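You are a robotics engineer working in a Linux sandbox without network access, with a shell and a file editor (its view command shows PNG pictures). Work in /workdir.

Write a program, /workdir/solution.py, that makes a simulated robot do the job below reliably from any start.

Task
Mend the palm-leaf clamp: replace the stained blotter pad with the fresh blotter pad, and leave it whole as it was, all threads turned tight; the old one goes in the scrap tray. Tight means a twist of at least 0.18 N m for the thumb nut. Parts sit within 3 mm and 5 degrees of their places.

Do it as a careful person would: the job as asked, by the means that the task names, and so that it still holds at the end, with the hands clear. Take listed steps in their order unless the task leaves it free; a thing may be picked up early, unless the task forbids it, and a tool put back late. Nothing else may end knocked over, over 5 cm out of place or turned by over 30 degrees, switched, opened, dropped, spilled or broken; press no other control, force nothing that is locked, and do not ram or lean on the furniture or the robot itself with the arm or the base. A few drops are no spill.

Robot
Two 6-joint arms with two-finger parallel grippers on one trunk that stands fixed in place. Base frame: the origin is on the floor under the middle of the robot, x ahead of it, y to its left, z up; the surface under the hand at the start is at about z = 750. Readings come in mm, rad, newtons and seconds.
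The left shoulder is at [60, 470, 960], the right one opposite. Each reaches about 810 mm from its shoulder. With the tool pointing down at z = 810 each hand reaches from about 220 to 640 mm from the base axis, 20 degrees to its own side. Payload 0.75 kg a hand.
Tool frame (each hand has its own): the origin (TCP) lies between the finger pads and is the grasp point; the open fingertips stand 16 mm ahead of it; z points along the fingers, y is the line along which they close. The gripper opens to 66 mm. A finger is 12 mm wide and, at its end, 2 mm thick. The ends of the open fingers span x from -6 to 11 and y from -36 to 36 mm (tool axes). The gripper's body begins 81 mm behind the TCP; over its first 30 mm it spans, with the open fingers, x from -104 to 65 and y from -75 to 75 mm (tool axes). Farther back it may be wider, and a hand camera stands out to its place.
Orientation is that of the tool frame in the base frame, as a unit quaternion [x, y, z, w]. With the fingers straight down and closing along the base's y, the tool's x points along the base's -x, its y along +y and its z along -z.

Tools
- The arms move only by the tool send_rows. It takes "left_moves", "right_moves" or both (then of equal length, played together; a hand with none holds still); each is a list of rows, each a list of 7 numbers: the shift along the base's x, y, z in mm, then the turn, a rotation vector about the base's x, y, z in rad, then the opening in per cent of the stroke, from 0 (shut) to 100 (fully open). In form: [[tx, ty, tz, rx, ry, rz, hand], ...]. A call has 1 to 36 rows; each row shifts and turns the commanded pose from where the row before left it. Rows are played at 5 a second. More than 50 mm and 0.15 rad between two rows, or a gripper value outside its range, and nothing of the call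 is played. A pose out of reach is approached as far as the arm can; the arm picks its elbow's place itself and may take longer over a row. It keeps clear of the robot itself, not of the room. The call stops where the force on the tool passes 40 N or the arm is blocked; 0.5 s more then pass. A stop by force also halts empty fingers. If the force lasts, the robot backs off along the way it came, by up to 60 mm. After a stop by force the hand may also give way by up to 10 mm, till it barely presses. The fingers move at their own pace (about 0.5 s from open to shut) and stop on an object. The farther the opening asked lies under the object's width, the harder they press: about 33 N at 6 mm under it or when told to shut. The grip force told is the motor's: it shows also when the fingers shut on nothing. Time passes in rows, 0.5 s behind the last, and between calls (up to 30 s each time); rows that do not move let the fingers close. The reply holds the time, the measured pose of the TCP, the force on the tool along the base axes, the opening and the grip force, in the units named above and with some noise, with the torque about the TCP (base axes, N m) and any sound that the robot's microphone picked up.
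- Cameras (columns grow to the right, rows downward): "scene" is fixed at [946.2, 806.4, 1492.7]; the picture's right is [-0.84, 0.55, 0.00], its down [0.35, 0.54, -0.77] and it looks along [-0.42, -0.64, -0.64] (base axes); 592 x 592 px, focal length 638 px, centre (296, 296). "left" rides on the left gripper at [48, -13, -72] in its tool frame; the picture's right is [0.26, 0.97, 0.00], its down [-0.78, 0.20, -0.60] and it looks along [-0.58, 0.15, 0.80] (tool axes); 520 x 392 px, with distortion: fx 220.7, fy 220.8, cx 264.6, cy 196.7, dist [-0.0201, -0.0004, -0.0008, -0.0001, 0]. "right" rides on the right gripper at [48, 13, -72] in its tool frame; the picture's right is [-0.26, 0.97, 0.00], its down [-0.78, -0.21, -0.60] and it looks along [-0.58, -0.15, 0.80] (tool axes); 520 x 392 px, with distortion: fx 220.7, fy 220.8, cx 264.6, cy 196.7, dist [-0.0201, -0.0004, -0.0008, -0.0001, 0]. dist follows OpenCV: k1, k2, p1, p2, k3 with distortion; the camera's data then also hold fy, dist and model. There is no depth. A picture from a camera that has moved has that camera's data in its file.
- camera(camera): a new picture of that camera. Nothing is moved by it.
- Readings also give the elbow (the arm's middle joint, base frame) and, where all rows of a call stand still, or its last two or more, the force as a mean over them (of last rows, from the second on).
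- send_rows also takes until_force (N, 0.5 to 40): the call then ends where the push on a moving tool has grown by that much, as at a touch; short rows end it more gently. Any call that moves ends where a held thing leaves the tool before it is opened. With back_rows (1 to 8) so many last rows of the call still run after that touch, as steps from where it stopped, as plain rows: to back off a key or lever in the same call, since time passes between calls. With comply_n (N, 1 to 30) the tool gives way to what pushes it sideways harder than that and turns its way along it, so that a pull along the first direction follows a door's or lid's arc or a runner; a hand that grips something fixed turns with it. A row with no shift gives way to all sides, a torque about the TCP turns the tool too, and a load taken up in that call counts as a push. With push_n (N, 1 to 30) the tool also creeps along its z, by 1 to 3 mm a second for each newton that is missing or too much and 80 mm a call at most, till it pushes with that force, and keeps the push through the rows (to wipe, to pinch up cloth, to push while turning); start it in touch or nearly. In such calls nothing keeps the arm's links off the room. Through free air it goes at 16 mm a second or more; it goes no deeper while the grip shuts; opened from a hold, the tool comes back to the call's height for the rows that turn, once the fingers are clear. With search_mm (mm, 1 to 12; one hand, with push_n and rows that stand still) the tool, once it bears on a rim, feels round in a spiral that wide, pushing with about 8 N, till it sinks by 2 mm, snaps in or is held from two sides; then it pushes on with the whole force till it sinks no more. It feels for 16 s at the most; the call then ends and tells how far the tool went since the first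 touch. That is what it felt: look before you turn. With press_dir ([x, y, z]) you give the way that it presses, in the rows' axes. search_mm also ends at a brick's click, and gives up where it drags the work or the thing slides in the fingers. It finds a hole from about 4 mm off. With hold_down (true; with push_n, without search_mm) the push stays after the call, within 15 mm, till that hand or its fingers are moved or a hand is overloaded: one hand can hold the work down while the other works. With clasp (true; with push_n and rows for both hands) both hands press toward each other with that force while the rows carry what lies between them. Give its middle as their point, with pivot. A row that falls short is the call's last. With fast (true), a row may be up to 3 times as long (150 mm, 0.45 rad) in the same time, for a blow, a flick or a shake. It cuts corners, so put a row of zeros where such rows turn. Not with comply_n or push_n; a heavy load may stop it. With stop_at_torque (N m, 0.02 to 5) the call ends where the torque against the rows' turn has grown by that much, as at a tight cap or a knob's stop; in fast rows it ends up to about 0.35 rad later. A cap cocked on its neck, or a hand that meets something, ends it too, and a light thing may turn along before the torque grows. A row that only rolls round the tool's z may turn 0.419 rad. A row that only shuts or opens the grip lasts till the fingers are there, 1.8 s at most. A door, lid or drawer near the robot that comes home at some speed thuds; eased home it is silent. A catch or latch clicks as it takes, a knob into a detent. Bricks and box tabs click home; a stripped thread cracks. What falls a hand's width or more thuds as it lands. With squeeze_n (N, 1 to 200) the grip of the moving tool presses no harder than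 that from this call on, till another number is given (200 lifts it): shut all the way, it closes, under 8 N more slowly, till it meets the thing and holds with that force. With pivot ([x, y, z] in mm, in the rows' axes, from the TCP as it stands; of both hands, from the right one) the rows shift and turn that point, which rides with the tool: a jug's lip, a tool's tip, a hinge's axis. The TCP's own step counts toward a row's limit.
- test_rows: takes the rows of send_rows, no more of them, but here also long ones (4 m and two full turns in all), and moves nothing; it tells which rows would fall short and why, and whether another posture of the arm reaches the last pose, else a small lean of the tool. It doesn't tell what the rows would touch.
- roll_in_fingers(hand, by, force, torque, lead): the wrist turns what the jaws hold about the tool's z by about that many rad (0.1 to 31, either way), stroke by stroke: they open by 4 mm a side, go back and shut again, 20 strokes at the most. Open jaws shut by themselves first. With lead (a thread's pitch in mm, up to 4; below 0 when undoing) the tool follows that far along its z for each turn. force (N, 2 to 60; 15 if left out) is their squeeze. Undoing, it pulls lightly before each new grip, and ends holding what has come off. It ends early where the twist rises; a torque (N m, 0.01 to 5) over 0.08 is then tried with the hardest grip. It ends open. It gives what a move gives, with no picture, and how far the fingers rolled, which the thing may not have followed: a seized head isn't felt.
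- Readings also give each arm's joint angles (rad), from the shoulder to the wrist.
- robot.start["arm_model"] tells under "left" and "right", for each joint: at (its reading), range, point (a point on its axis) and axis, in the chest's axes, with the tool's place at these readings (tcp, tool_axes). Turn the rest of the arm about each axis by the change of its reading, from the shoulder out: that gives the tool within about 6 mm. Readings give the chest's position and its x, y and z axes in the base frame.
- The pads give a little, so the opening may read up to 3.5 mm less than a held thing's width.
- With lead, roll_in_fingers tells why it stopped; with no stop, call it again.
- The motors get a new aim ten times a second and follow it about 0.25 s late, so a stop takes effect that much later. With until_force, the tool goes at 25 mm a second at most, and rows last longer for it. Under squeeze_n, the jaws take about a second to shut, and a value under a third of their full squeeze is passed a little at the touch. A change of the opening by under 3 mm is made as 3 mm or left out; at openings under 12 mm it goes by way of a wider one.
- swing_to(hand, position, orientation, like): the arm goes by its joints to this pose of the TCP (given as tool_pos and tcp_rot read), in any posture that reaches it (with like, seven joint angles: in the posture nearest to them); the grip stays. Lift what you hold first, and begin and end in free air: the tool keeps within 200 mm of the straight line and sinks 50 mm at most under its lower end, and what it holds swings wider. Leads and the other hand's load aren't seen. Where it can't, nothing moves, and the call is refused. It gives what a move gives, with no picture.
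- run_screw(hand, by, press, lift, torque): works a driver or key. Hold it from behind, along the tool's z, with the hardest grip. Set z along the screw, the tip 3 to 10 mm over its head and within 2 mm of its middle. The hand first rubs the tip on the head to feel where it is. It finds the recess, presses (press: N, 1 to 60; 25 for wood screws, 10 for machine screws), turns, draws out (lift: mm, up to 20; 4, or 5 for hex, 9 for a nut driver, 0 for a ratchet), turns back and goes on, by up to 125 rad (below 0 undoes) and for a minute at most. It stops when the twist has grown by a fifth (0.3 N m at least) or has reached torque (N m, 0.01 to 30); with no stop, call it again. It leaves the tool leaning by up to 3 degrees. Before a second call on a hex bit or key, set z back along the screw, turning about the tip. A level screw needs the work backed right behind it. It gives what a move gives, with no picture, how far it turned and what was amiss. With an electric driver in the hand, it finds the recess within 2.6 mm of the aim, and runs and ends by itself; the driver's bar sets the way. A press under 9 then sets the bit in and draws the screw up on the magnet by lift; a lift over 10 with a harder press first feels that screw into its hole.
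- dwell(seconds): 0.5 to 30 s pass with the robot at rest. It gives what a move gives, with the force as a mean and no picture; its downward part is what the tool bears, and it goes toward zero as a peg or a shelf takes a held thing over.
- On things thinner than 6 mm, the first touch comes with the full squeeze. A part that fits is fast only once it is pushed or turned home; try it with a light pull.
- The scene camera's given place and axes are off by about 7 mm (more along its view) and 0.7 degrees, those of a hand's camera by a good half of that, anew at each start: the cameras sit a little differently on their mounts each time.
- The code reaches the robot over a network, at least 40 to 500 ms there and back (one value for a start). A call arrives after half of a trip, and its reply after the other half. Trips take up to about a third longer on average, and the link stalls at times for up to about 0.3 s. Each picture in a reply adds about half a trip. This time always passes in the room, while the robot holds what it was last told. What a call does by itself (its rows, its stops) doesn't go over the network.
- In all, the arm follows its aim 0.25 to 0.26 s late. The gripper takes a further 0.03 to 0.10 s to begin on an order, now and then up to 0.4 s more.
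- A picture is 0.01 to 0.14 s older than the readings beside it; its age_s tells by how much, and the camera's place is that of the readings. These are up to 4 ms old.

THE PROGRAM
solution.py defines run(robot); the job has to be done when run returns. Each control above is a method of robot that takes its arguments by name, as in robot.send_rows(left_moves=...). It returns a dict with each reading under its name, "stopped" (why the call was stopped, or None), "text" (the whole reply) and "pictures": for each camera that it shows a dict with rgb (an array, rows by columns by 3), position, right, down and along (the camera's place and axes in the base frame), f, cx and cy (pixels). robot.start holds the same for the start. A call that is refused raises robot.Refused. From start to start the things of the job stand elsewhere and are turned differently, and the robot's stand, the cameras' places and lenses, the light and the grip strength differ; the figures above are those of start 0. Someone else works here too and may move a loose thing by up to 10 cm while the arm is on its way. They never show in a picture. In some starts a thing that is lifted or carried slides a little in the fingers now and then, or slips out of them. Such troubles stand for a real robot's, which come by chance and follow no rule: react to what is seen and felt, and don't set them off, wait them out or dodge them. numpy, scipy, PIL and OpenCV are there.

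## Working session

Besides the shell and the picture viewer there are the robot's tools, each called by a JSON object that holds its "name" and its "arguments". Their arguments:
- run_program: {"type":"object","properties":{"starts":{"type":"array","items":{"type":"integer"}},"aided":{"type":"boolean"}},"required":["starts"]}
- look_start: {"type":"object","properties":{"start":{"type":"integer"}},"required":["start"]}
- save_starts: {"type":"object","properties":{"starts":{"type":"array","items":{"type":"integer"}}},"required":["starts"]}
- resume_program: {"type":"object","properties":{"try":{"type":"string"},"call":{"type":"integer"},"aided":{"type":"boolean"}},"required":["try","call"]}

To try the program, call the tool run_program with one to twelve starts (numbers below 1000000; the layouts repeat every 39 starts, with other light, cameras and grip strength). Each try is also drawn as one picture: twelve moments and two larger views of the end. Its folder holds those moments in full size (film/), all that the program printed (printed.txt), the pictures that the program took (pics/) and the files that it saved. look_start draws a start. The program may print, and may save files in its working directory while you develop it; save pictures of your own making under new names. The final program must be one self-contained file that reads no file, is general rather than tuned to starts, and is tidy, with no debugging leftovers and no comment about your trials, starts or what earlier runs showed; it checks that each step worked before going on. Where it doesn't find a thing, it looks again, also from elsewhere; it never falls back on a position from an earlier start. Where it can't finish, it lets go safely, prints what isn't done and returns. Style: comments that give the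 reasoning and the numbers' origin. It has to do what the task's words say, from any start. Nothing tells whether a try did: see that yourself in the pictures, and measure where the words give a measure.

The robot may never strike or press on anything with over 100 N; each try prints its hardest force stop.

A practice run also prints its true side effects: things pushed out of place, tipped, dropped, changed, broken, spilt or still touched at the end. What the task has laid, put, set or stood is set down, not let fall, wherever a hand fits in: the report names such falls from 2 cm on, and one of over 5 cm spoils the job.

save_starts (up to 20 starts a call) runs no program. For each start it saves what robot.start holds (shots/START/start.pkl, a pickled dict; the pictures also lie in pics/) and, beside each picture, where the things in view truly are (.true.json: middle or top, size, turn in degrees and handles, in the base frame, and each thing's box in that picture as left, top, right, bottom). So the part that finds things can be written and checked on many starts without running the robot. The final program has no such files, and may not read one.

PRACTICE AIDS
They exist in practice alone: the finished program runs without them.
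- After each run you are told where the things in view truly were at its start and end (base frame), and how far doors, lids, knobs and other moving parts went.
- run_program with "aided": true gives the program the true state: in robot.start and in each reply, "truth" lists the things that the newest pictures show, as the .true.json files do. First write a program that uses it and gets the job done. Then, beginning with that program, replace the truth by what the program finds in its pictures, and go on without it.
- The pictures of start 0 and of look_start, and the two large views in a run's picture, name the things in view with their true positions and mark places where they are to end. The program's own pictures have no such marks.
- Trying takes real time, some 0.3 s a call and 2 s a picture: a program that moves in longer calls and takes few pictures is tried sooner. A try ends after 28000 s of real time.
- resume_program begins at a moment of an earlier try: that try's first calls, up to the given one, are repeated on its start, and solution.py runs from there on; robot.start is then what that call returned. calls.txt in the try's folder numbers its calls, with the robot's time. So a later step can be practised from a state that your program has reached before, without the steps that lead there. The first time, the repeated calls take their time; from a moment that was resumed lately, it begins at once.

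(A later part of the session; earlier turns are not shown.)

```bash
cd /workdir && cat dev/p3_arm.py
```

```text
# ---------------------------------------------------------------- one arm

JOINTS = [0, 1, 3, 4, 5, 6]     # the third joint in the readings never moves
BLOCKED = 12.0                  # N upward; friction alone reads up to 5 on the way down


def camera_pose(picture):
    axes = np.array([picture["right"], picture["down"], picture["along"]]).T
    return pose(Rotation.from_matrix(axes).as_matrix(), picture["position"])


class Lag:
    """What each joint lags behind its command: a sag, which changes with the hand's lever about the
    joint, and friction against its last motion.  A Kalman filter for each joint learns all three."""

    def __init__(self):
        self.numbers = np.array([[0.0, 0.018, 0.006, 0.0, 0.0, 0.0], np.zeros(6),
                                 [0.002, 0.013, 0.007, 0.0035, 0.005, 0.003]]).T
        self.doubt = np.array([np.diag([0.005, 0.02, 0.25 * friction]) ** 2 for friction in self.numbers[:, 2]])

    @staticmethod
    def terms(lever, drag):
        return np.c_[np.ones(6), lever, -drag]

    def at(self, lever, drag):
        return (self.numbers * self.terms(lever, drag)).sum(1)

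    def blur(self, distance):
        """What the model leaves out changes by about 0.002 rad over 200 mm."""
        self.doubt[:, 0, 0] += 0.002 ** 2 * (0.1 + distance / 200)

    def learn(self, lever, drag, miss, noise):
        terms = self.terms(lever, drag)
        spread = np.einsum("jab,jb->ja", self.doubt, terms)
        gain = spread / ((spread * terms).sum(1) + noise ** 2)[:, None]
        self.numbers += gain * np.clip(miss, -0.015, 0.015)[:, None]
        self.doubt -= gain[:, :, None] * spread[:, None, :]


class Arm:
    """Poses given to and by an arm are true ones: its readings, put right by what its camera saw."""

    def __init__(self, robot, name):
        self.robot, self.name = robot, name
        self.side = 1 if name == "left" else -1
        self.heading = -self.side * np.pi / 2       # its camera looks toward the other arm
        self.reply = start = robot.start
        model, chest = start["arm_model"][name], np.array(start["chest position"])
        axes = np.array(model["axis"])[JOINTS]
        self.axes = axes / np.linalg.norm(axes, axis=1)[:, None]
        self.points = np.array(model["point"])[JOINTS] + chest
        self.zero = np.array(model["at"])[JOINTS]
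        self.home = pose(Rotation.from_matrix(np.array(model["tool_axes"]).T).as_matrix(), model["tcp"] + chest)
        self.shoulder = self.points[1]
        self.given_mount = self.mount = inverse(self.home) @ camera_pose(start["pictures"][name])
        self.error = np.zeros(6)                    # true joint angles less the read ones
        self.doubt = np.eye(6) * 0.04 ** 2          # their covariance, and that of the pose self.watched
        self.watched = None
        self.looked_from = self.home
        self.lag = Lag()
        self.drag = np.zeros(6)                     # which way each joint last moved, -1 to 1
        self.command = self.home
        self.adrift = True                          # self.command is only roughly known
        self.opening = STROKE
        self.held, self.hold = None, None           # the thing in the fingers and its pose in the tool frame

    # ---- kinematics

    def forward(self, joints, jacobian=False):
        T, axes, points = np.eye(4), [], []
        for axis, point, angle in zip(self.axes, self.points, joints - self.zero):
            axes.append(T[:3, :3] @ axis)
            points.append(apply(T, point))
            R = rot(axis * angle)
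            T = T @ pose(R, point - R @ point)
        T = T @ self.home
        if jacobian:
            return T, np.vstack([np.cross(axes, T[:3, 3] - np.array(points)).T, np.array(axes).T])
        return T

    def lever(self, joints):
        """The hand's level distance from each joint's axis, beyond that at the start, in metres."""
        return (self.forward(joints, True)[1][2] - self.forward(self.zero, True)[1][2]) / 1000

    def stretch(self, T):
        return np.linalg.norm(T[:3, 3] - WRIST * T[:3, 2] - self.shoulder)

    def solve(self, T, joints, limit=FULL_REACH):
        """Joint angles near the given ones for the pose, which is drawn in if it lies too far out."""
        arm = T[:3, 3] - WRIST * T[:3, 2] - self.shoulder
        T = pose(p=arm * min(0.0, limit / np.linalg.norm(arm) - 1)) @ T
        for _ in range(40):
            now, J = self.forward(joints, True)
            step = np.linalg.solve(J, np.r_[T[:3, 3] - now[:3, 3], rotvec(T[:3, :3] @ now[:3, :3].T)])
            size = np.abs(step).max()
            joints = joints + step * min(1.0, 0.3 / (size + 1e-12))
            if size < 1e-5:
                break
        return joints

    def leaning(self, point, heading, ahead, most=0.7, reach=EASY_REACH):
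        """The most upright hand pose at the point that is in easy reach, or None."""
        for lean in np.arange(0, most + 1e-6, 0.002):
            T = hand_pose(point, heading, lean, ahead)
            if self.stretch(T) <= reach:
                return T
        return None

    # ---- readings

    def reading(self):
        turn = Rotation.from_quat(self.reply[self.name + "_tcp_rot"])
        return pose(turn.as_matrix(), self.reply[self.name + "_tool_pos"])

    def read_joints(self, T=None):
        """The joint readings are rounded to 0.6 mm at the hand, so they are refined from the pose."""
        rounded = np.array(self.reply[self.name + "_joint angles"])[JOINTS]
        return self.solve(self.reading() if T is None else T, rounded, np.inf)

    def joints(self):
        return self.read_joints() + self.error

    def tool(self):
        return self.forward(self.joints())

    def miss(self, T):
        """How far the hand is from the pose: to the side, and upward."""
        x, y, z = self.tool()[:3, 3] - T[:3, 3]
        return np.hypot(x, y), z

    def gap(self):
        return self.reply[self.name + "_finger_gap"]

    def push(self):
        return self.reply[self.name + "_ft_force"][2]

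    def torque(self):
        return self.reply[self.name + "_moment"][2]

    def held_pose(self):
        return self.tool() @ self.hold

    def grips(self, thing):
        return thing.width - 4.5 < self.gap() < thing.width + 2     # the pads give up to 3.5 mm

    # ---- motion

    def send(self, poses, **options):
        """Play commanded poses, one row each unless a row would be too long."""
        rows = []
        for T in poses:
            shift, turn = T[:3, 3] - self.command[:3, 3], rotvec(T[:3, :3] @ self.command[:3, :3].T)
            rolls = np.linalg.norm(shift) < 1.0 and np.linalg.norm(np.cross(turn, T[:3, 2])) < 0.005
            count = int(max(np.linalg.norm(shift) / 48, np.linalg.norm(turn) / (0.41 if rolls else 0.145))) + 1
            # The robot plays a row to 0.1 mm and 0.01 degrees, so the command is tracked in those steps.
            shift, turn = np.round(shift / count, 1), np.radians(np.round(np.degrees(turn / count), 2))
            rows += [[*shift.tolist(), *turn.tolist(), 100 * self.opening / STROKE]] * count
            self.command = pose(rot(count * turn) @ self.command[:3, :3], self.command[:3, 3] + count * shift)
        for first in range(0, len(rows), 36):
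            self.reply = self.robot.send_rows(**{self.name + "_moves": rows[first:first + 36]}, **options)
            if self.reply["stopped"]:
                self.command, self.adrift = self.reading(), True
                raise Mishap(f"the {self.name} arm was stopped ({self.reply['stopped']})")

    def lead(self, joints, drag):
        """The command under which the joints come to rest at these true angles."""
        return self.forward(joints - self.error - self.lag.at(self.lever(joints), drag))

    def follow(self, path, noise=None, settle=False):
        """Go through true joint angles.  With a noise, the way should be free, and the miss at the end
        is learnt from.  To settle, the lead for friction is taken out again, or the joints creep on."""
        start, last, run, poses = self.tool(), self.joints(), np.zeros(6), []
        for joints in path:
            step, last = joints - last, joints
            run = np.where(step * run >= 0, run + step, step)
            self.drag = np.clip(self.drag + step / 0.002, -1, 1)
            poses.append(self.lead(joints, self.drag))
        self.send(poses + [poses[-1], self.lead(last, 0.3 * self.drag)] * settle)
        self.lag.blur(apart(start, self.tool())[0])
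        if noise and self.push() > BLOCKED:
            raise Mishap(f"something is in the way of the {self.name} hand")
        if noise and not self.adrift:       # a joint that went under 0.009 rad one way may still be stuck
            self.lag.learn(self.lever(last), self.drag, self.joints() - last, np.where(np.abs(run) > 0.009, noise, 1))
        if settle:
            self.drag *= 0.3

    def path(self, poses, step, joints):
        """Joint angles along straight lines from the given ones through the poses."""
        path, A = [], self.forward(joints)
        for B in poses:
            distance, angle = apart(A, B)
            count = int(max(distance / step, angle / 0.125)) + 1
            for k in range(1, count + 1):
                joints = self.solve(between(A, B, k / count), joints)
                path.append(joints)
            A = B
        return path

    def move(self, *poses, step=30.0, touch=False):
        self.follow(self.path(poses, step, self.joints()), None if touch else 0.005)

    def rise(self, height, step=10.0, touch=False):
        self.move(raised(self.tool(), height), step=step, touch=touch)

    def come_down(self, T, further=0.0, touch=False):
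        """Back off upward, come down to the pose and go further down without a halt.  Every joint
        arrives from the same side each time, so the miss repeats, to 0.002 rad, and can be learnt away."""
        joints = self.solve(T, self.joints())
        rate = np.linalg.solve(self.forward(joints, True)[1], [0, 0, -1.0, 0, 0, 0])
        way = np.where(np.abs(rate) > 4e-4, np.sign(rate), 1.0)
        back = way * np.maximum(12 * np.abs(rate), [0.008, 0.014, 0.014, 0.012, 0.012, 0.012])
        path = [joints - share * back for share in (1.3, 1.3, 1.3, 1.0, 0.7, 0.45, 0.2, 0.0)]
        if further:
            path += self.path([raised(T, -further)], 3.0, joints)
        self.follow(path, None if touch else 0.002, settle=True)

    def aim(self, T, within):
        """Come down to the pose until the arm hits it."""
        for _ in range(5):
            self.come_down(T)
            aside, above = self.miss(T)
            if aside < within and abs(above) < 1.5:
                break

    def sweep(self, poses):
        """Turn on the spot, from the first pose through the others.  Joints that have nothing to do in
        this are left in the middle of their friction, where they neither creep nor push the work."""
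        joints, commands = self.solve(poses[0], self.joints()), []
        for T in poses[1:]:
            before, joints = joints, self.solve(T, joints)
            self.drag = np.sign(joints - before) * (np.abs(joints - before) > 5e-4)
            commands.append(self.lead(joints, self.drag))
        self.send(commands)

    def relax(self):
        """Stop pressing, and stay."""
        self.drag *= 0.3
        self.send([self.lead(self.joints(), self.drag)])

    def swing(self, T):
        """Only a swing, which needs free air, sets the commanded pose to a known one."""
        joints = self.solve(T, self.joints())
        T = self.lead(joints, np.zeros(6))
        self.reply = self.robot.swing_to(hand=self.name, position=T[:3, 3].tolist(),
                                         orientation=Rotation.from_matrix(T[:3, :3]).as_quat().tolist(),
                                         like=np.insert(joints - self.error, 2, 0.0).tolist())
        if self.reply["stopped"]:
            self.command = self.reading()
            raise Mishap(f"the {self.name} arm was stopped ({self.reply['stopped']})")
        self.command, self.adrift = T, False

    def fingers(self, opening):
        self.opening = float(np.clip(opening, 0, STROKE))
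        self.send([self.command])

    def grip(self, thing):
        """Shut on the thing with the full force, which comes 6 mm under its width."""
        self.fingers(thing.width - 11)
        if not self.grips(thing):
            raise Mishap(f"the fingers shut to {self.gap():.1f} mm instead of on the {thing.name}")

    def release(self, thing):
        """Open only a little while the fingers are down among other things."""
        self.relax()
        self.fingers(thing.width + 22)
        self.held = None

    def withdraw(self):
        self.rise(45)
        if self.opening < STROKE:
            self.fingers(STROKE)

    # ---- sight

    def view(self, picture=None):
        picture = picture or self.robot.camera(camera=self.name)["pictures"][self.name]
        view = View(picture, self.read_joints(camera_pose(picture) @ inverse(self.given_mount)), self.gap())
        for side in (-1, 1):
            view.cover(apply(inverse(self.mount), (FINGER_HULL + (0, view.gap / 2, 0)) * (1, side, 1)))
        return view

    def camera(self, view):
        return self.forward(view.joints + self.error) @ self.mount

    def expect(self, thing, view, still):
        """The covariance of the joint errors and of the thing's pose, before it is looked for."""
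        doubt, nut = np.zeros((12, 12)), isinstance(thing, Nut)
        doubt[:6, :6] = self.doubt[:6, :6]
        height = 25 if thing.askew else 4.0 if nut else 0.1     # a nut's height on its thread is open
        tilt = 0.15 if thing.askew and not nut else 0.001
        doubt[6:, 6:] = np.diag([20, 20, height, tilt, tilt, 0.2]) ** 2
        if still and self.watched is thing.pose:
            doubt = self.doubt.copy()
        elif still:     # the other arm saw it, and this one takes over that arm's measure of the table
            doubt[6:, 6:] = np.diag([2, 2, 0.1, 0.001, 0.001, 0.01]) ** 2
        # The errors change with the posture, by about 0.001 rad over 100 mm or a quarter turn.
        distance, angle = apart(self.forward(view.joints), self.looked_from)
        doubt[:6, :6] += np.eye(6) * 0.001 ** 2 * (0.2 + distance / 100 + angle / 1.5)
        return doubt

    def locate(self, thing, radius=15.0, turn=0.12, still=False, view=None, around=None):
        """Look for the thing within the radius of where it was.  That it lies flat at a known
        height also tells how the hand truly stands, and if it has lain still since it was
        last seen, so does its shift in the picture: a Kalman filter on joint errors and pose."""
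        view = view or self.view()
        if self.held:
            corners = self.held.corners()
            view.cover(apply(inverse(self.mount) @ self.hold, np.linspace(corners[:4], corners[4:], 30).reshape(-1, 3)))
        prior = np.linalg.inv(self.expect(thing, view, still))
        count = 0 if isinstance(thing, Nut) else int(turn / 0.06)
        yaws = (np.pi / 2 if thing.pose is None else yaw_of(thing.pose)) + 0.06 * np.arange(-count, count + 1)
        around = thing.pose[:2, 3] if around is None else around
        guesses = []
        for rest in TABLE + np.array([0, 30, 60, 90]) if thing.askew else [thing.rest]:
            guesses += candidates(view, self.camera(view), thing, rest, around, radius, yaws)
        for guess in guesses + [thing.pose] * (thing.pose is not None):     # a mostly hidden thing gives no patch
            origin = thing.pose if still else guess

            def place(x):
                return inverse(self.forward(view.joints + self.error + x[:6]) @ self.mount) @ origin @ twist(x[6:])

            x = np.r_[np.zeros(6), untwist(inverse(origin) @ guess)]
            expected = None if thing.pose is None else np.r_[np.zeros(6), untwist(inverse(origin) @ thing.pose)]
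            x, information, met, share = match(view, thing, place, x, prior, expected)
            T = origin @ twist(x[6:])
            twin = thing.twin and np.all(np.abs(thing.twin.pose[:3, 3] - T[:3, 3]) < (20, 20, 7))
            if share > 0.72 and met >= 25 and x @ prior @ x < 400 and not twin:
                thing.pose = T if T[2, 2] < np.cos(0.05) else flat(*T[:3, 3], yaw_of(T))
                self.error = self.error + x[:6]
                self.doubt, self.watched = np.linalg.inv(information), thing.pose
                self.looked_from = self.forward(view.joints)
                return True
        return False

    def check_hold(self):
        """See how the held thing sits in the fingers: it may slide in them, and pitch about the pads.
        Tells whether it was made out."""
        thing = self.held
        if not self.grips(thing):
            raise Mishap(f"the {thing.name} has left the fingers")
        nut = isinstance(thing, Nut)
        prior = np.diag(1 / np.array([6, 6, 2, 0.02, 0.02, 0.001] if nut else [10, 1.5, 3, 0.02, 0.08, 0.015]) ** 2)
        view, pads, fits = self.view(), pose(self.hold[:3, :3], (0, 0, TIP - 4)), []
        for pitch in (0, -0.12, 0.12, -0.25, 0.25):
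            def hold(x):
                return pads @ twist(x + (0, 0, 0, 0, pitch, 0)) @ inverse(pads) @ self.hold

            x, _, met, share = match(view, thing, lambda x: inverse(self.mount) @ hold(x), np.zeros(6), prior, np.zeros(6))
            fits.append((share * (met >= 20) - 0.2 * abs(pitch), hold(x)))
            if fits[-1][0] > 0.85:
                break
        share, best = max(fits, key=lambda f: f[0])
        if share > 0.6:
            self.hold = best
        return share > 0.6
```

```bash
cd /workdir && sed -n 1,340p dev/p4_job.py
```

```text
# ---------------------------------------------------------------- the job

# Where a hand looks round from (x, y toward its own side, lean); high enough to pass over the leaflet.
LOOKOUTS = [(330, 130, 0.26), (250, 60, 0.0), (250, 280, 0.0), (420, 200, 0.26), (340, 300, 0.26), (330, 20, 0.26)]
LOOKOUT_HEIGHT = TABLE + 290
# The table in front of the robot, as a grid on which free room is sought.
GRID_X, GRID_Y = np.arange(150, 600, 5.0), np.arange(-450, 455, 5.0)
NUT_DEPTH = 11.0        # a nut is turned about the point this far ahead of the TCP, 5 mm under its top
# A chamfer catches what is within 1.8 mm.  After two straight tries, aims 1.3 mm to each side are tried.
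AIMS = [(0, 0), (0, 0)] + [(1.3 * np.cos(a), 1.3 * np.sin(a)) for a in 2 * np.pi / 3 * np.array([0, 1, 2, 0.5, 1.5, 2.5])]
TIGHT = 0.25            # N m: the 0.18 asked for and twice the noise of 0.03; the fingers slip at about 0.35
TIGHT_ENOUGH = 0.21     # N m, where they slip sooner
SEAT_STIFFNESS = 0.17   # N m for each rad that a seated nut is turned on
WRIST_FRICTION = 0.08   # N m, till it has been measured
TRIES = 6               # of each step


class Job:
    def __init__(self, robot):
        self.robot = robot
        self.mishaps = (Mishap, robot.Refused, np.linalg.LinAlgError)
        self.arms = [Arm(robot, "left"), Arm(robot, "right")]
        self.stained = Plate("stained pad", "green", 50, 10)
        self.fresh = Plate("fresh pad", "white", 50, 10)
        below = [Plate("bottom pad", "white", 50, 10), Plate("dark bundle", "wood", 50, 13)]
        above = [Plate("pale bundle", "yellow", 50, 13), Plate("top pad", "white", 50, 10),
                 Plate("board", "red", 54, 16)]
        self.nuts = [Nut("left nut", POST_AT), Nut("right nut", -POST_AT)]
        for a, b in (self.nuts, (self.fresh, above[1])):
            a.twin, b.twin = b, a
        self.clamp = Clamp(below + [self.stained] + above, list(self.nuts))
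        self.tray = Thing("scrap tray", "blue", *TRAY)
        self.loose = [self.fresh]       # the parts that lie about
        self.pile = []                  # those of them that lie on each other, from the table up
        self.lost = None                # a thing that isn't where it was
        self.blocked = None             # the grid, with 1 where the table isn't bare
        self.shunned = []               # places where something went wrong with a load
        self.active = self.arms[0]      # the arm that is out over the table
        self.worker = None              # the arm that handles the plates at the clamp
        self.steps = [("find the clamp, the tray and the fresh pad", self.survey)]
        self.steps += [(f"take the {nut.name} off", self.take_nut_off, nut) for nut in self.nuts]
        self.steps += [(f"take the {plate.name} off", self.pile_up, plate) for plate in above[::-1]]
        self.steps += [("put the stained pad into the scrap tray", self.scrap, self.stained)]
        self.steps += [(f"put the {plate.name} on", self.put_plate_on, plate) for plate in [self.fresh] + above]
        self.steps += [(f"screw the {nut.name} tight", self.put_nut_on, nut) for nut in self.nuts]
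        self.steps += [("look the clamp over", self.look_over)]

    # ---- getting about

    def nearest(self, point):
        """The arm whose shoulder is nearer; the left if it is a near thing."""
        return self.arms[0] if point[1] > -12 else self.arms[1]

    def other(self, arm):
        return self.arms[arm is self.arms[0]]

    def park(self, arm):
        self.travel(arm, hand_pose((230, 330 * arm.side, TABLE + 240), arm.heading / 2))

    def clearance(self, arm, T):
        """The height of the TCP at which hand and load, placed as in T, pass 15 mm over all that is known."""
        points = apply(T, [(x, y, TIP + 4) for x in (-50, 50) for y in (-55, 55)])
        points[:, 2] = T[2, 3] - TIP - 4
        if arm.held:
            points = np.vstack([points, apply(T @ arm.hold, arm.held.corners())])
        low, high = points.min(0) - 15, points.max(0) + 15
        top = TABLE + NUT_HEIGHT
        for thing in [self.clamp, self.tray] + self.loose:
            if thing.pose is not None:
                box = apply(thing.pose, thing.corners())
                if np.all(box.min(0)[:2] < high[:2]) and np.all(box.max(0)[:2] > low[:2]):
                    top = max(top, box[:, 2].max())
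        return top + T[2, 3] - low[2]

    def travel(self, arm, T):
        """Go round by the corner nearest to the robot and farthest from the leaflet, which stands
        to the clamp's left.  A load is carried low, so that it wouldn't fall far.  Only one arm
        is out at a time; the other waits high up on its own side."""
        if self.active is not arm:
            self.park(self.active)
        self.active = arm
        A = arm.tool()
        route = np.array([A[:2, 3], np.minimum(A[:2, 3], T[:2, 3]), T[:2, 3]])
        marks = np.r_[0, np.cumsum(np.linalg.norm(np.diff(route, axis=0), axis=1) + 1e-6)]
        poses = []
        for share in np.linspace(0, 1, int(marks[-1] / 25) + 2):
            poses.append(between(A, T, share))
            poses[-1][:2, 3] = [np.interp(share * marks[-1], marks, route[:, k]) for k in (0, 1)]
        needed = [self.clearance(arm, P) for P in poses]
        for k, P in enumerate(poses):
            P[2, 3] = max(needed[max(k - 2, 0):k + 3]) if arm.held else max(*needed, A[2, 3], T[2, 3])
        poses[0][2, 3] = max(poses[0][2, 3], A[2, 3])
        if arm.adrift:
            arm.move(raised(poses[0], 10))
            arm.swing(raised(poses[0], 10))
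        arm.move(*poses, T)

    def lookout(self, arm, x, y, lean):
        self.travel(arm, hand_pose((x, y * arm.side, LOOKOUT_HEIGHT), 0.0, lean))
        return arm.view()

    # ---- finding things

    def search(self, thing, arms):
        """Look for the thing from one lookout after the other, beginning near where it was."""
        for arm in arms:
            spots = LOOKOUTS
            if thing.pose is not None:
                spots = sorted(spots, key=lambda s: np.hypot(s[0] + 400 * s[2] - thing.pose[0, 3],
                                                             s[1] * arm.side - thing.pose[1, 3]))
            for x, y, lean in spots:
                view = self.lookout(arm, x, y, lean)
                if arm.locate(thing, 250, np.pi / 2, view=view, around=(x + 50 + 300 * lean, y * arm.side)):
                    return
        raise Failure(f"the {thing.name} can't be found")

    def calibrate(self, arm):
        """Views of the clamp from different sides tell the errors of all the arm's joints."""
        for k, (back, aside, height, heading) in enumerate([(60, 30, 210, 0.0), (70, 70, 170, 0.7), (0, 60, 165, 1.0)]):
            point = self.clamp.pose[:3, 3] + (-back, min(aside, 30) if arm.side > 0 else -aside - 30, height)
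            self.travel(arm, hand_pose(point, heading * arm.heading))
            arm.locate(self.clamp, 60, 0.2, still=k > 0)

    def survey(self):
        for arm in self.arms:
            first = arm.view(arm.robot.start["pictures"][arm.name])
            arm.swing(hand_pose((260, 250 * arm.side, LOOKOUT_HEIGHT), 0.0, 0.1))
            arm.mount = find_mount([first, arm.view()], arm.given_mount)
        self.search(self.clamp, self.arms)
        self.worker = self.nearest(self.clamp.pose[:3, 3])
        self.calibrate(self.worker)
        views = [(self.worker, self.lookout(self.worker, *spot)) for spot in LOOKOUTS[1:3]]
        helper, measured = self.other(self.worker), self.clamp.pose
        for spot in (LOOKOUTS[5], LOOKOUTS[1], LOOKOUTS[0]):
            views.append((helper, self.lookout(helper, *spot)))
            helper.locate(self.clamp, 80, 0.25, still=True, view=views[-1][1])
        self.clamp.pose = measured
        self.clamp.place_parts()
        for thing in (self.tray, self.fresh):
            self.search(thing, self.arms[::-1])
        bare = np.max([view.from_above("wood", arm.camera(view), GRID_X, GRID_Y, TABLE) for arm, view in views], 0)
        blocked = cv2.morphologyEx((bare <= 0).astype("u1"), cv2.MORPH_OPEN, np.ones((2, 2)))    # knots and glints
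        # The robot's own stand is tall, and the hand widens upward: keep 20 mm more from the near side.
        self.blocked = cv2.dilate(blocked, np.ones((1, 5)), anchor=(4, 0))

    def free_spot(self, thing, wish, arms, reserved=()):
        """Room for the thing and the fingers: nearest to the wish (from the clamp's middle), in easy
        reach of these arms, and so far in front of the clamp that the gripper's body (75 mm) clears
        a nut on it (14 mm) with room to spare."""
        x, y = np.meshgrid(GRID_X, GRID_Y)
        half = np.array([thing.width, thing.length]) / 2
        crowding = cv2.blur(self.blocked.astype("f4"), tuple(2 * ((half + (22, 12)) // 5).astype(int) + 1))
        wish = self.clamp.pose[:2, 3] + wish
        cost = np.hypot(x - wish[0], y - wish[1]) + 1e5 * crowding
        boxes = [apply(other.pose, other.corners())[:, :2] for other in self.loose + [self.tray] if other is not thing]
        for P in reserved:      # a plate with more room round it, and the fingers at its middle
            boxes += [P[:2, 3] + np.outer((-1, 1), size) for size in ((31, 131), (45, 32))]
        for box in boxes:
            beside = 22 if np.ptp(box[:, 1]) > 100 and isinstance(thing, Plate) else 8
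            low, high = box.min(0) - half - (beside, 18), box.max(0) + half + (beside, 18)
            cost[(x > low[0]) & (x < high[0]) & (y > low[1]) & (y < high[1])] += 2e3
        for point in self.shunned:
            cost[np.hypot(x - point[0], y - point[1]) < 50] += 100
        cost[x > self.clamp.pose[0, 3] - 105] = np.inf
        for arm in arms:
            reach = np.hypot(x - arm.shoulder[0], y - arm.shoulder[1])
            cost[(reach > EASY_REACH - 15) | (reach < 260)] = np.inf
        best = np.unravel_index(cost.argmin(), cost.shape)
        if cost[best] > 1900:
            raise Failure(f"there is no room on the table for the {thing.name}")
        return flat(x[best], y[best], TABLE, np.pi / 2)

    def passing_spot(self, plate):
        """Where both arms reach."""
        return self.free_spot(plate, (-165, -45 * self.worker.side - self.clamp.pose[1, 3]), self.arms)

    def pile_spot(self, plate):
        return self.free_spot(plate, (-165, 100 * self.worker.side), [self.worker], [self.passing_spot(plate)])

    def see(self, arm, thing):
        """Look at a thing from where the hand stands; someone may have moved it by 100 mm."""
        if not (arm.locate(thing) or arm.locate(thing, 130, np.pi / 2)):
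            self.lost = thing
            raise Mishap(f"the {thing.name} isn't where it was")

    def close_in(self, arm, thing, hover, within):
        """Bring the hand to hover(), which depends on the thing's pose, looking again at each stage."""
        for attempt in range(7):
            near = attempt > 0 and arm.miss(hover())[0] < 15 and apart(arm.tool(), hover())[1] < 0.2
            if near:
                arm.aim(hover(), within)
            else:
                self.travel(arm, raised(hover(), 45))
            self.see(arm, thing)
            aside, above = arm.miss(hover())
            if near and aside < 2 * within and abs(above) < 2.5:
                return
        raise Mishap(f"the hand doesn't come to rest over the {thing.name}")

    # ---- carrying

    def strike_off(self, thing):
        for group in (self.clamp.plates, self.clamp.nuts, self.loose, self.pile):
            if thing in group:
                group.remove(thing)

    def lift(self, arm, thing):
        self.strike_off(thing)
        arm.held, arm.hold = thing, inverse(arm.tool()) @ thing.pose
        arm.hold[1, 3] = 0.0        # the fingers centre it
        arm.rise(max(15, self.clearance(arm, arm.tool()) - arm.tool()[2, 3]), 5.0, touch=True)
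        arm.check_hold()

    def placing(self, arm, P):
        """The hand's pose that puts what it holds at P, which way round suits the arm."""
        options = [P @ flat(0, 0, 0, turn) @ inverse(arm.hold) for turn in (0, np.pi)]
        return max(options, key=lambda T: arm.side * T[1, 0])

    def set_down(self, arm, P, mark=None):
        """Lay the held thing at P, or at P in the frame of a mark that is looked at on the way."""
        thing, gap = arm.held, mark.height + 3 if mark else 12.0

        def place():
            return P if mark is None else mark.pose @ P

        def hover():
            return raised(self.placing(arm, place()), gap)

        if mark:    # from straight above the load would hide it
            self.travel(arm, pose(p=(-100, 0, 15)) @ hover())
            self.see(arm, mark)
        self.travel(arm, raised(hover(), 15))
        arm.check_hold()
        arm.aim(hover(), 2.0)
        if mark:
            self.see(arm, mark)
        arm.come_down(hover(), gap + 1.5, touch=True)
        thing.rest, now = place()[2, 3], arm.held_pose()
        if now[2, 3] > thing.rest + 6:
            raise Mishap(f"the {thing.name} doesn't get down")
        arm.release(thing)
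        thing.pose, thing.askew = flat(*now[:2, 3], thing.rest, yaw_of(now)), False
        self.loose.append(thing)
        arm.withdraw()
        self.see(arm, thing)

    def put_aside(self, arm):
        thing = arm.held
        if isinstance(thing, Plate):
            return self.set_down(arm, self.free_spot(thing, (-165, -45 * arm.side - self.clamp.pose[1, 3]), [arm]))
        lanes = [self.passing_spot(self.fresh), self.pile_spot(self.fresh)] if self.stained in self.clamp.plates else []
        spot = self.free_spot(thing, (-110, 60 * arm.side), [arm], lanes)
        spot[:3, :3] = rot((arm.heading - yaw_of(arm.tool()) + np.pi + yaw_of(arm.held_pose())) * UP)
        self.set_down(arm, spot)

    # ---- plates

    def plate_grasp(self, arm, plate, P):
        """Where the hand takes the plate if it lies at P, or None if that is out of reach.  It grips 20 mm
        from the middle, where its camera sees both holes; farther off it grips nearer the end and leans.
        The fingertips stay well over what the plate lies on; leaning, their corner dips by 7 mm x sine."""
        heading = yaw_of(P) + np.pi * np.round((0.85 * arm.heading - yaw_of(P)) / np.pi)
        for offset, most, reach in [(20, 0, 588), (20, 0.3, 580), (40, 0.5, 580), (60, 0.6, 585), (85, 0.7, 592)]:
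            point = P[:3, 3] - offset * np.array([np.cos(heading), np.sin(heading), 0])
            G = arm.leaning(point + 0.4 * plate.height * UP, heading, TIP, most, reach)
            if G is not None:
                return P @ inverse(flat(*P[:3, 3], yaw_of(P))) @ raised(G, 7 * np.hypot(*G[:2, 2]))
        return None

    def take_plate(self, arm, plate):
        gap = 0.6 * plate.height + 4.5      # hovering so, the fingertips are 4.5 mm over the plate

        def grasp():
            self.clamp.place_parts()
            G = self.plate_grasp(arm, plate, plate.pose)
            if G is None:
                raise Mishap(f"the {plate.name} is out of the {arm.name} arm's reach")
            return G

        self.close_in(arm, self.clamp if plate in self.clamp.plates else plate, lambda: raised(grasp(), gap), 1.0)
        # Too deep, the fingers would take the plate below as well; they may still sink as they shut.
        margin = 0.4 * plate.height - 2
        for _ in range(5):
            arm.come_down(raised(grasp(), gap), gap)
            aside, above = arm.miss(grasp())
            if aside < 2.5 and abs(above) < margin:
                arm.grip(plate)
                if arm.miss(grasp())[1] > -margin - 0.3:
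                    return self.lift(arm, plate)
                arm.fingers(STROKE)
        raise Mishap(f"the fingers don't come to rest beside the {plate.name}")

    def bring_near(self, arm, plate):
        """A plate that this arm can't take with an upright hand is passed to it by the other arm."""
        G = self.plate_grasp(arm, plate, plate.pose)
        if self.nearest(plate.pose[:3, 3]) is not arm and (G is None or not upright(G)):
            self.take_plate(self.other(arm), plate)
            self.set_down(self.other(arm), self.passing_spot(plate))

    def sight_posts(self, arm, hover):
        """What the hand holds hides the posts, so they are sighted beforehand, from the very pose in
        which it will be put on.  Gives the arm's joint errors as they are there."""
        last = None
        for attempt in range(6):
            if attempt == 0 or arm.miss(hover())[0] > 15:
                self.travel(arm, raised(hover(), 30))
            else:
                arm.move(raised(hover(), 8), hover(), step=8.0)
            view = arm.view()
            if not arm.locate(self.clamp, view=view):
                self.see(arm, self.clamp)
                continue
            self.clamp.pose = on_posts(view, arm.camera(view), self.clamp)
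            read = arm.forward(view.joints) @ inverse(arm.forward(view.joints + arm.error)) @ self.clamp.pose
            posts = apply(read, [(x, 0, POST_TOP) for x in self.clamp.bare_posts()])
            if last is not None and np.abs(posts - last)[:, :2].max() < 1.0:
                return arm.error.copy()
            last = posts
        raise Mishap("the posts aren't seen clearly")

    def holes_height(self, arm):
        """Look at the held plate: how high its underside is at the higher of its holes, over the table."""
        arm.check_hold()
        return apply(inverse(self.clamp.pose) @ arm.held_pose(), [(-POST_AT, 0, 0), (POST_AT, 0, 0)])[:, 2].max()

    def put_on_posts(self, arm, plate):
        """Come down from just over the posts; the plate's height then tells whether they have gone in."""
        def target(height, offset=(0, 0)):
            return self.placing(arm, self.clamp.at(*offset, height))

        self.travel(arm, target(POST_TOP + 15))
        for offset in AIMS:
            if not arm.check_hold():
                raise Mishap(f"the {plate.name} isn't made out in the fingers")
            arm.aim(target(POST_TOP + 5, offset), 0.9)
            arm.come_down(target(POST_TOP + 5, offset), 11.0, touch=True)
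            height = self.holes_height(arm)
            if height < POST_TOP - 2.5:
                break
```

```bash
cd /workdir && sed -n 340,660p dev/p4_job.py
```

```text
                break
            arm.rise(18)
        else:
            raise Mishap(f"the {plate.name} doesn't go onto the posts")
        # A post that rubs tips the plate in the fingers till it wedges, so it is levelled stage by stage.
        seat = self.clamp.top()
        for _ in range(7):
            if height > seat + 2.5:
                arm.move(target(max(height - 15, seat - 2), offset), step=4.0, touch=True)
                height = self.holes_height(arm)
        arm.release(plate)
        self.clamp.plates.append(plate)
        self.clamp.place_parts()
        arm.withdraw()
        if not arm.locate(self.clamp):
            self.lost = plate
            raise Mishap(f"the {plate.name} isn't seen in its place")

    # ---- nuts

    def turning(self, arm, nut):
        """The two headings between which the hand turns the nut, lower one first, and its lean.
        Upright it rolls by half turns.  At a far post it leans outward, which holds for a quarter turn."""
        point = self.clamp.at(nut.post, 0, POST_TOP + NUT_HEIGHT)[:3, 3]
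        if arm.leaning(point, arm.heading, NUT_DEPTH, 0.0) is not None:
            return arm.heading - np.pi / 2, arm.heading + np.pi / 2, 0.0
        outward = np.arctan2(*(point - arm.shoulder)[1::-1])
        T = arm.leaning(point, outward + np.pi / 4, NUT_DEPTH, 0.6, EASY_REACH + 4)
        if T is None:
            raise Failure(f"the {nut.name} is out of reach")
        return outward - np.pi / 4, outward + np.pi / 4, np.arccos(-T[2, 2])

    @staticmethod
    def nut_grasp(P, heading, lean):
        """The hand on a nut at P; the fingertips stay 5 mm over its underside."""
        return hand_pose(P[:3, 3] + (NUT_HEIGHT - 5 + 6 * np.sin(lean)) * UP, heading, lean, NUT_DEPTH)

    def turn(self, arm, T, P, angle):
        """Turn the hand from the pose T about the axis of a nut at P."""
        count = int(abs(angle) / (0.4 if upright(T) else 0.13)) + 1
        arm.sweep([turned(T, P[:3, 3], a) for a in np.linspace(0, angle, count + 1)])

    def grip_nut(self, arm, nut, heading, lean):
        """With the open fingers beside the nut: a grip off its axis would drag the clamp about."""
        for _ in range(7):
            self.see(arm, nut)
            G = self.nut_grasp(nut.pose, heading, lean)
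            aside, above = arm.miss(G)
            if aside < 1.3 and abs(above) < 2.8:
                return arm.grip(nut)
            if aside > 9:
                break
            arm.come_down(G)
        raise Mishap(f"the fingers don't come to rest beside the {nut.name}")

    def approach_nut(self, arm, nut, heading, lean):
        def hover():
            return raised(self.nut_grasp(nut.pose, heading, lean), 6)

        self.close_in(arm, nut, hover, 1.5)
        arm.come_down(hover(), 6)
        self.grip_nut(arm, nut, heading, lean)

    def stroke(self, arm, nut, start, end, lean):
        """Turn the gripped nut from one heading to the other."""
        self.turn(arm, self.nut_grasp(nut.pose, start, lean), nut.pose, end - start)
        if not arm.grips(nut):
            raise Mishap(f"the fingers have slid off the {nut.name}")
        nut.turns += (end - start) / (2 * np.pi)
        nut.rest = self.clamp.nut_height(nut)

    def new_grip(self, arm, nut, start, end, lean):
        """Open, turn back from the end of a stroke to its start, and grip again."""
        arm.fingers(nut.width + 22)
        self.turn(arm, self.nut_grasp(nut.pose, end, lean), nut.pose, start - end)
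        self.grip_nut(arm, nut, start, lean)

    def comes_off(self, arm):
        """Pull ever harder, up to some 15 N: the soft arm rises only if no thread holds the nut."""
        before = arm.tool()
        for lead in (7, 11, 15, 19):
            arm.move(raised(before, lead), step=6.0, touch=True)
            if arm.miss(before)[1] > 3.5:
                return True
            if arm.push() < -BLOCKED:
                break
        arm.move(before, touch=True)
        arm.relax()
        return False

    def unscrew(self, arm, nut):
        """Turns beyond the thread's end do no harm, but a pull on a fast nut drags the clamp."""
        low, high, lean = self.turning(arm, nut)
        self.clamp.place_parts()
        self.approach_nut(arm, nut, low, lean)
        due = max(THREAD_TURNS, nut.turns) + 0.49
        for _ in range(int((THREAD_TURNS + 4) * 2 * np.pi / (high - low))):
            self.stroke(arm, nut, low, high, lean)
            if nut.turns > due:
                before = arm.tool()
                if self.comes_off(arm):
                    nut.pose = arm.tool() @ inverse(before) @ nut.pose
                    return self.lift(arm, nut)
                due = nut.turns + 0.99
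            self.new_grip(arm, nut, low, high, lean)
        raise Mishap(f"the {nut.name} doesn't come off")

    def take_nut(self, arm, nut, lean=0.0):
        self.approach_nut(arm, nut, arm.heading, lean)
        self.lift(arm, nut)

    def start_thread(self, arm, nut):
        """Take the nut to its post, press it on lightly and turn it, till a pull shows that the thread has it."""
        low, high, lean = self.turning(arm, nut)

        def over_post():
            return self.nut_grasp(self.clamp.at(nut.post, 0, POST_TOP + 5), high, lean)

        error = self.sight_posts(arm, over_post)
        self.take_nut(arm, nut, lean)
        arm.error = error
        for offset in AIMS:
            self.travel(arm, raised(over_post(), 15))
            if not arm.check_hold():
                raise Mishap(f"the {nut.name} isn't made out in the fingers")
            P = self.clamp.at(nut.post + offset[0], offset[1], POST_TOP + 5)
            T = pose(p=(P - over_post() @ arm.hold)[:3, 3]) @ over_post()
            arm.aim(T, 0.9)
            arm.come_down(T, 8.5, touch=True)
            self.turn(arm, raised(T, -8.5), P, low - high)
            if not self.comes_off(arm):
                break
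        else:
            raise Mishap(f"the {nut.name} doesn't take its thread")
        arm.held = None
        nut.turns = THREAD_TURNS - (high - low) / (2 * np.pi)
        self.clamp.nuts.append(nut)
        self.clamp.place_parts()
        self.new_grip(arm, nut, high, low, lean)

    def tighten(self, arm, nut):
        """Run the gripped nut down by quarter turns.  What the wrist reads while it runs freely is
        friction; what it reads beyond that is the twist, which is brought up in ever shorter steps
        till two readings agree, or till it grows no more because the fingers slip."""
        low, high, lean = self.turning(arm, nut)
        readings, most = [], 0.0
        for _ in range(int((THREAD_TURNS + 3) * 2 * np.pi / (high - low))):
            heading, twists = high, [0.0, 0.0]
            while heading > low + 1e-3:
                step = min(np.clip((TIGHT - most) / SEAT_STIFFNESS, 0.15, np.pi / 2), heading - low)
                self.stroke(arm, nut, heading, heading - step, lean)
                heading -= step
                readings.append(arm.torque())
                twists.append(readings[-1] - (np.median(readings[:12]) if len(readings) > 8 else WRIST_FRICTION))
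                most = max(*twists[-2:], 0.7 * most)
                if min(twists[-2:]) > TIGHT or TIGHT_ENOUGH < twists[-3] > twists[-1] - 0.015:
                    return
            self.new_grip(arm, nut, high, low, lean)
        raise Mishap(f"the {nut.name} doesn't get tight")

    # ---- the steps; each begins with empty hands and goes on from wherever a mishap has left things

    def take_nut_off(self, nut):
        if nut in self.clamp.nuts:
            arm = self.nearest(nut.pose[:3, 3])
            self.unscrew(arm, nut)
            self.put_aside(arm)

    def pile_up(self, plate):
        self.bring_near(self.worker, plate)
        self.take_plate(self.worker, plate)
        top = self.pile[-1] if self.pile else None
        self.set_down(self.worker, raised(top.pose, top.height) if top else self.pile_spot(plate))
        self.pile.append(plate)

    def in_tray(self, plate):
        corners = apply(inverse(self.tray.pose) @ plate.pose, plate.corners())
        return np.all(np.abs(corners) < (TRAY[0] / 2, TRAY[1] / 2, TRAY[2]))

    def scrap(self, plate):
        if not self.in_tray(plate):
            arm = self.nearest(self.tray.pose[:3, 3])
            self.bring_near(arm, plate)
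            self.take_plate(arm, plate)
            self.set_down(arm, pose(p=(0, 0, TRAY_FLOOR)), self.tray)
        if not self.in_tray(plate):
            raise Mishap(f"the {plate.name} doesn't lie in the tray")

    def put_plate_on(self, plate):
        arm = self.worker
        if plate not in self.clamp.plates:
            self.bring_near(arm, plate)
            error = self.sight_posts(arm, lambda: self.plate_grasp(arm, plate, self.clamp.at(0, 0, POST_TOP + 5)))
            self.take_plate(arm, plate)
            arm.error = error
            self.put_on_posts(arm, plate)

    def put_nut_on(self, nut):
        arm = self.nearest(self.clamp.at(nut.post, 0, 0)[:3, 3])
        if nut in self.clamp.nuts:
            self.approach_nut(arm, nut, *self.turning(arm, nut)[1:])
        else:
            self.start_thread(arm, nut)
        self.tighten(arm, nut)
        arm.release(nut)
        nut.turns = 0.0
        self.see(arm, nut)
        if nut.pose[2, 3] > self.clamp.nut_height(nut) + 2.5:
            nut.turns = (nut.pose[2, 3] - self.clamp.nut_height(nut)) / PITCH
            self.take_nut_off(nut)
            raise Mishap(f"the {nut.name} jammed before it was down")
        arm.withdraw()

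    def look_over(self):
        self.search(self.clamp, [self.active, self.other(self.active)])
        self.park(self.active)

    # ---- mishaps

    def find_again(self, thing):
        """A part that has fallen onto its posts is left there; one that lies on the clamp or against it
        is moved out of the way."""
        arm = self.active
        if isinstance(thing, (Plate, Nut)):
            self.strike_off(thing)
            thing.askew = True
        if not arm.locate(thing, 130, np.pi / 2):
            arm = self.nearest(thing.pose[:3, 3])
            self.search(thing, [arm, self.other(arm)])
        self.lost = None
        if not thing.askew:
            return
        P = inverse(self.clamp.pose) @ thing.pose
        if isinstance(thing, Nut) and np.hypot(P[0, 3] - thing.post, P[1, 3]) < 12:
            thing.askew = False
            self.clamp.nuts.append(thing)
        elif isinstance(thing, Plate) and P[2, 2] > 0.999 and np.all(np.abs(P[:3, 3] - self.clamp.top() * UP) < (9, 9, 5)):
            thing.askew = False
            self.clamp.plates.append(thing)
        else:
            self.loose.append(thing)
        self.clamp.place_parts()

    def clear_clamp(self):
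        for thing in list(self.loose):
            corners = apply(inverse(self.clamp.pose) @ thing.pose, thing.corners())[:, :2]
            reach = np.add(BED[:2], 20) / 2
            if thing.askew and np.all(corners.min(0) < reach) and np.all(corners.max(0) > -reach):
                arm = self.nearest(thing.pose[:3, 3])
                (self.take_nut if isinstance(thing, Nut) else self.take_plate)(arm, thing)
                self.put_aside(arm)

    def empty_hands(self):
        arm = self.active
        arm.fingers(arm.opening)        # gives the fingers time to shut on nothing
        if arm.held and arm.grips(arm.held):
            self.shunned.append(arm.held_pose()[:2, 3])
            arm.rise(30, 5.0, touch=True)
            self.put_aside(arm)
        else:
            if arm.held:
                arm.held.pose, self.lost, arm.held = arm.held_pose(), arm.held, None
            arm.fingers(STROKE)
            arm.rise(60)

    def recover(self):
        """Get back to empty hands, with every thing's place known."""
        lost = self.lost
        if lost and self.active.held:       # the mark that a load was bound for
            self.lost = None
        self.empty_hands()
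        for thing in {self.lost, lost} - {None}:
            self.find_again(thing)
        if self.blocked is not None:
            self.clear_clamp()

    def give_up(self):
        """Put down what is held, on a free spot or else where the hand stands, and take the hand away."""
        arm = self.active
        for way_out in (self.empty_hands, lambda: arm.held and self.lower(arm), lambda: self.park(arm)):
            try:
                way_out()
            except (Failure, *self.mishaps) as trouble:
                print(f"On the way out: {trouble}.")

    @staticmethod
    def lower(arm):
        while arm.held_pose()[2, 3] > TABLE + 3 and arm.push() < BLOCKED:
            arm.rise(-8, touch=True)
        arm.release(arm.held)
        arm.withdraw()

    def attempt(self, step, *things):
        for count in range(TRIES):
            try:
                if count:
                    self.recover()
                return step(*things)
            except self.mishaps as mishap:
                print(f"Trying again: {mishap}.")
        raise Failure(f"{TRIES} tries weren't enough")

    def work(self):
        try:
            while self.steps:
                self.attempt(*self.steps[0][1:])
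                self.steps.pop(0)
        except Failure as failure:
            print(f"Giving up: {failure}.  Not done: " + "; ".join(step[0] for step in self.steps) + ".")
            self.give_up()


def run(robot):
    Job(robot).work()
```

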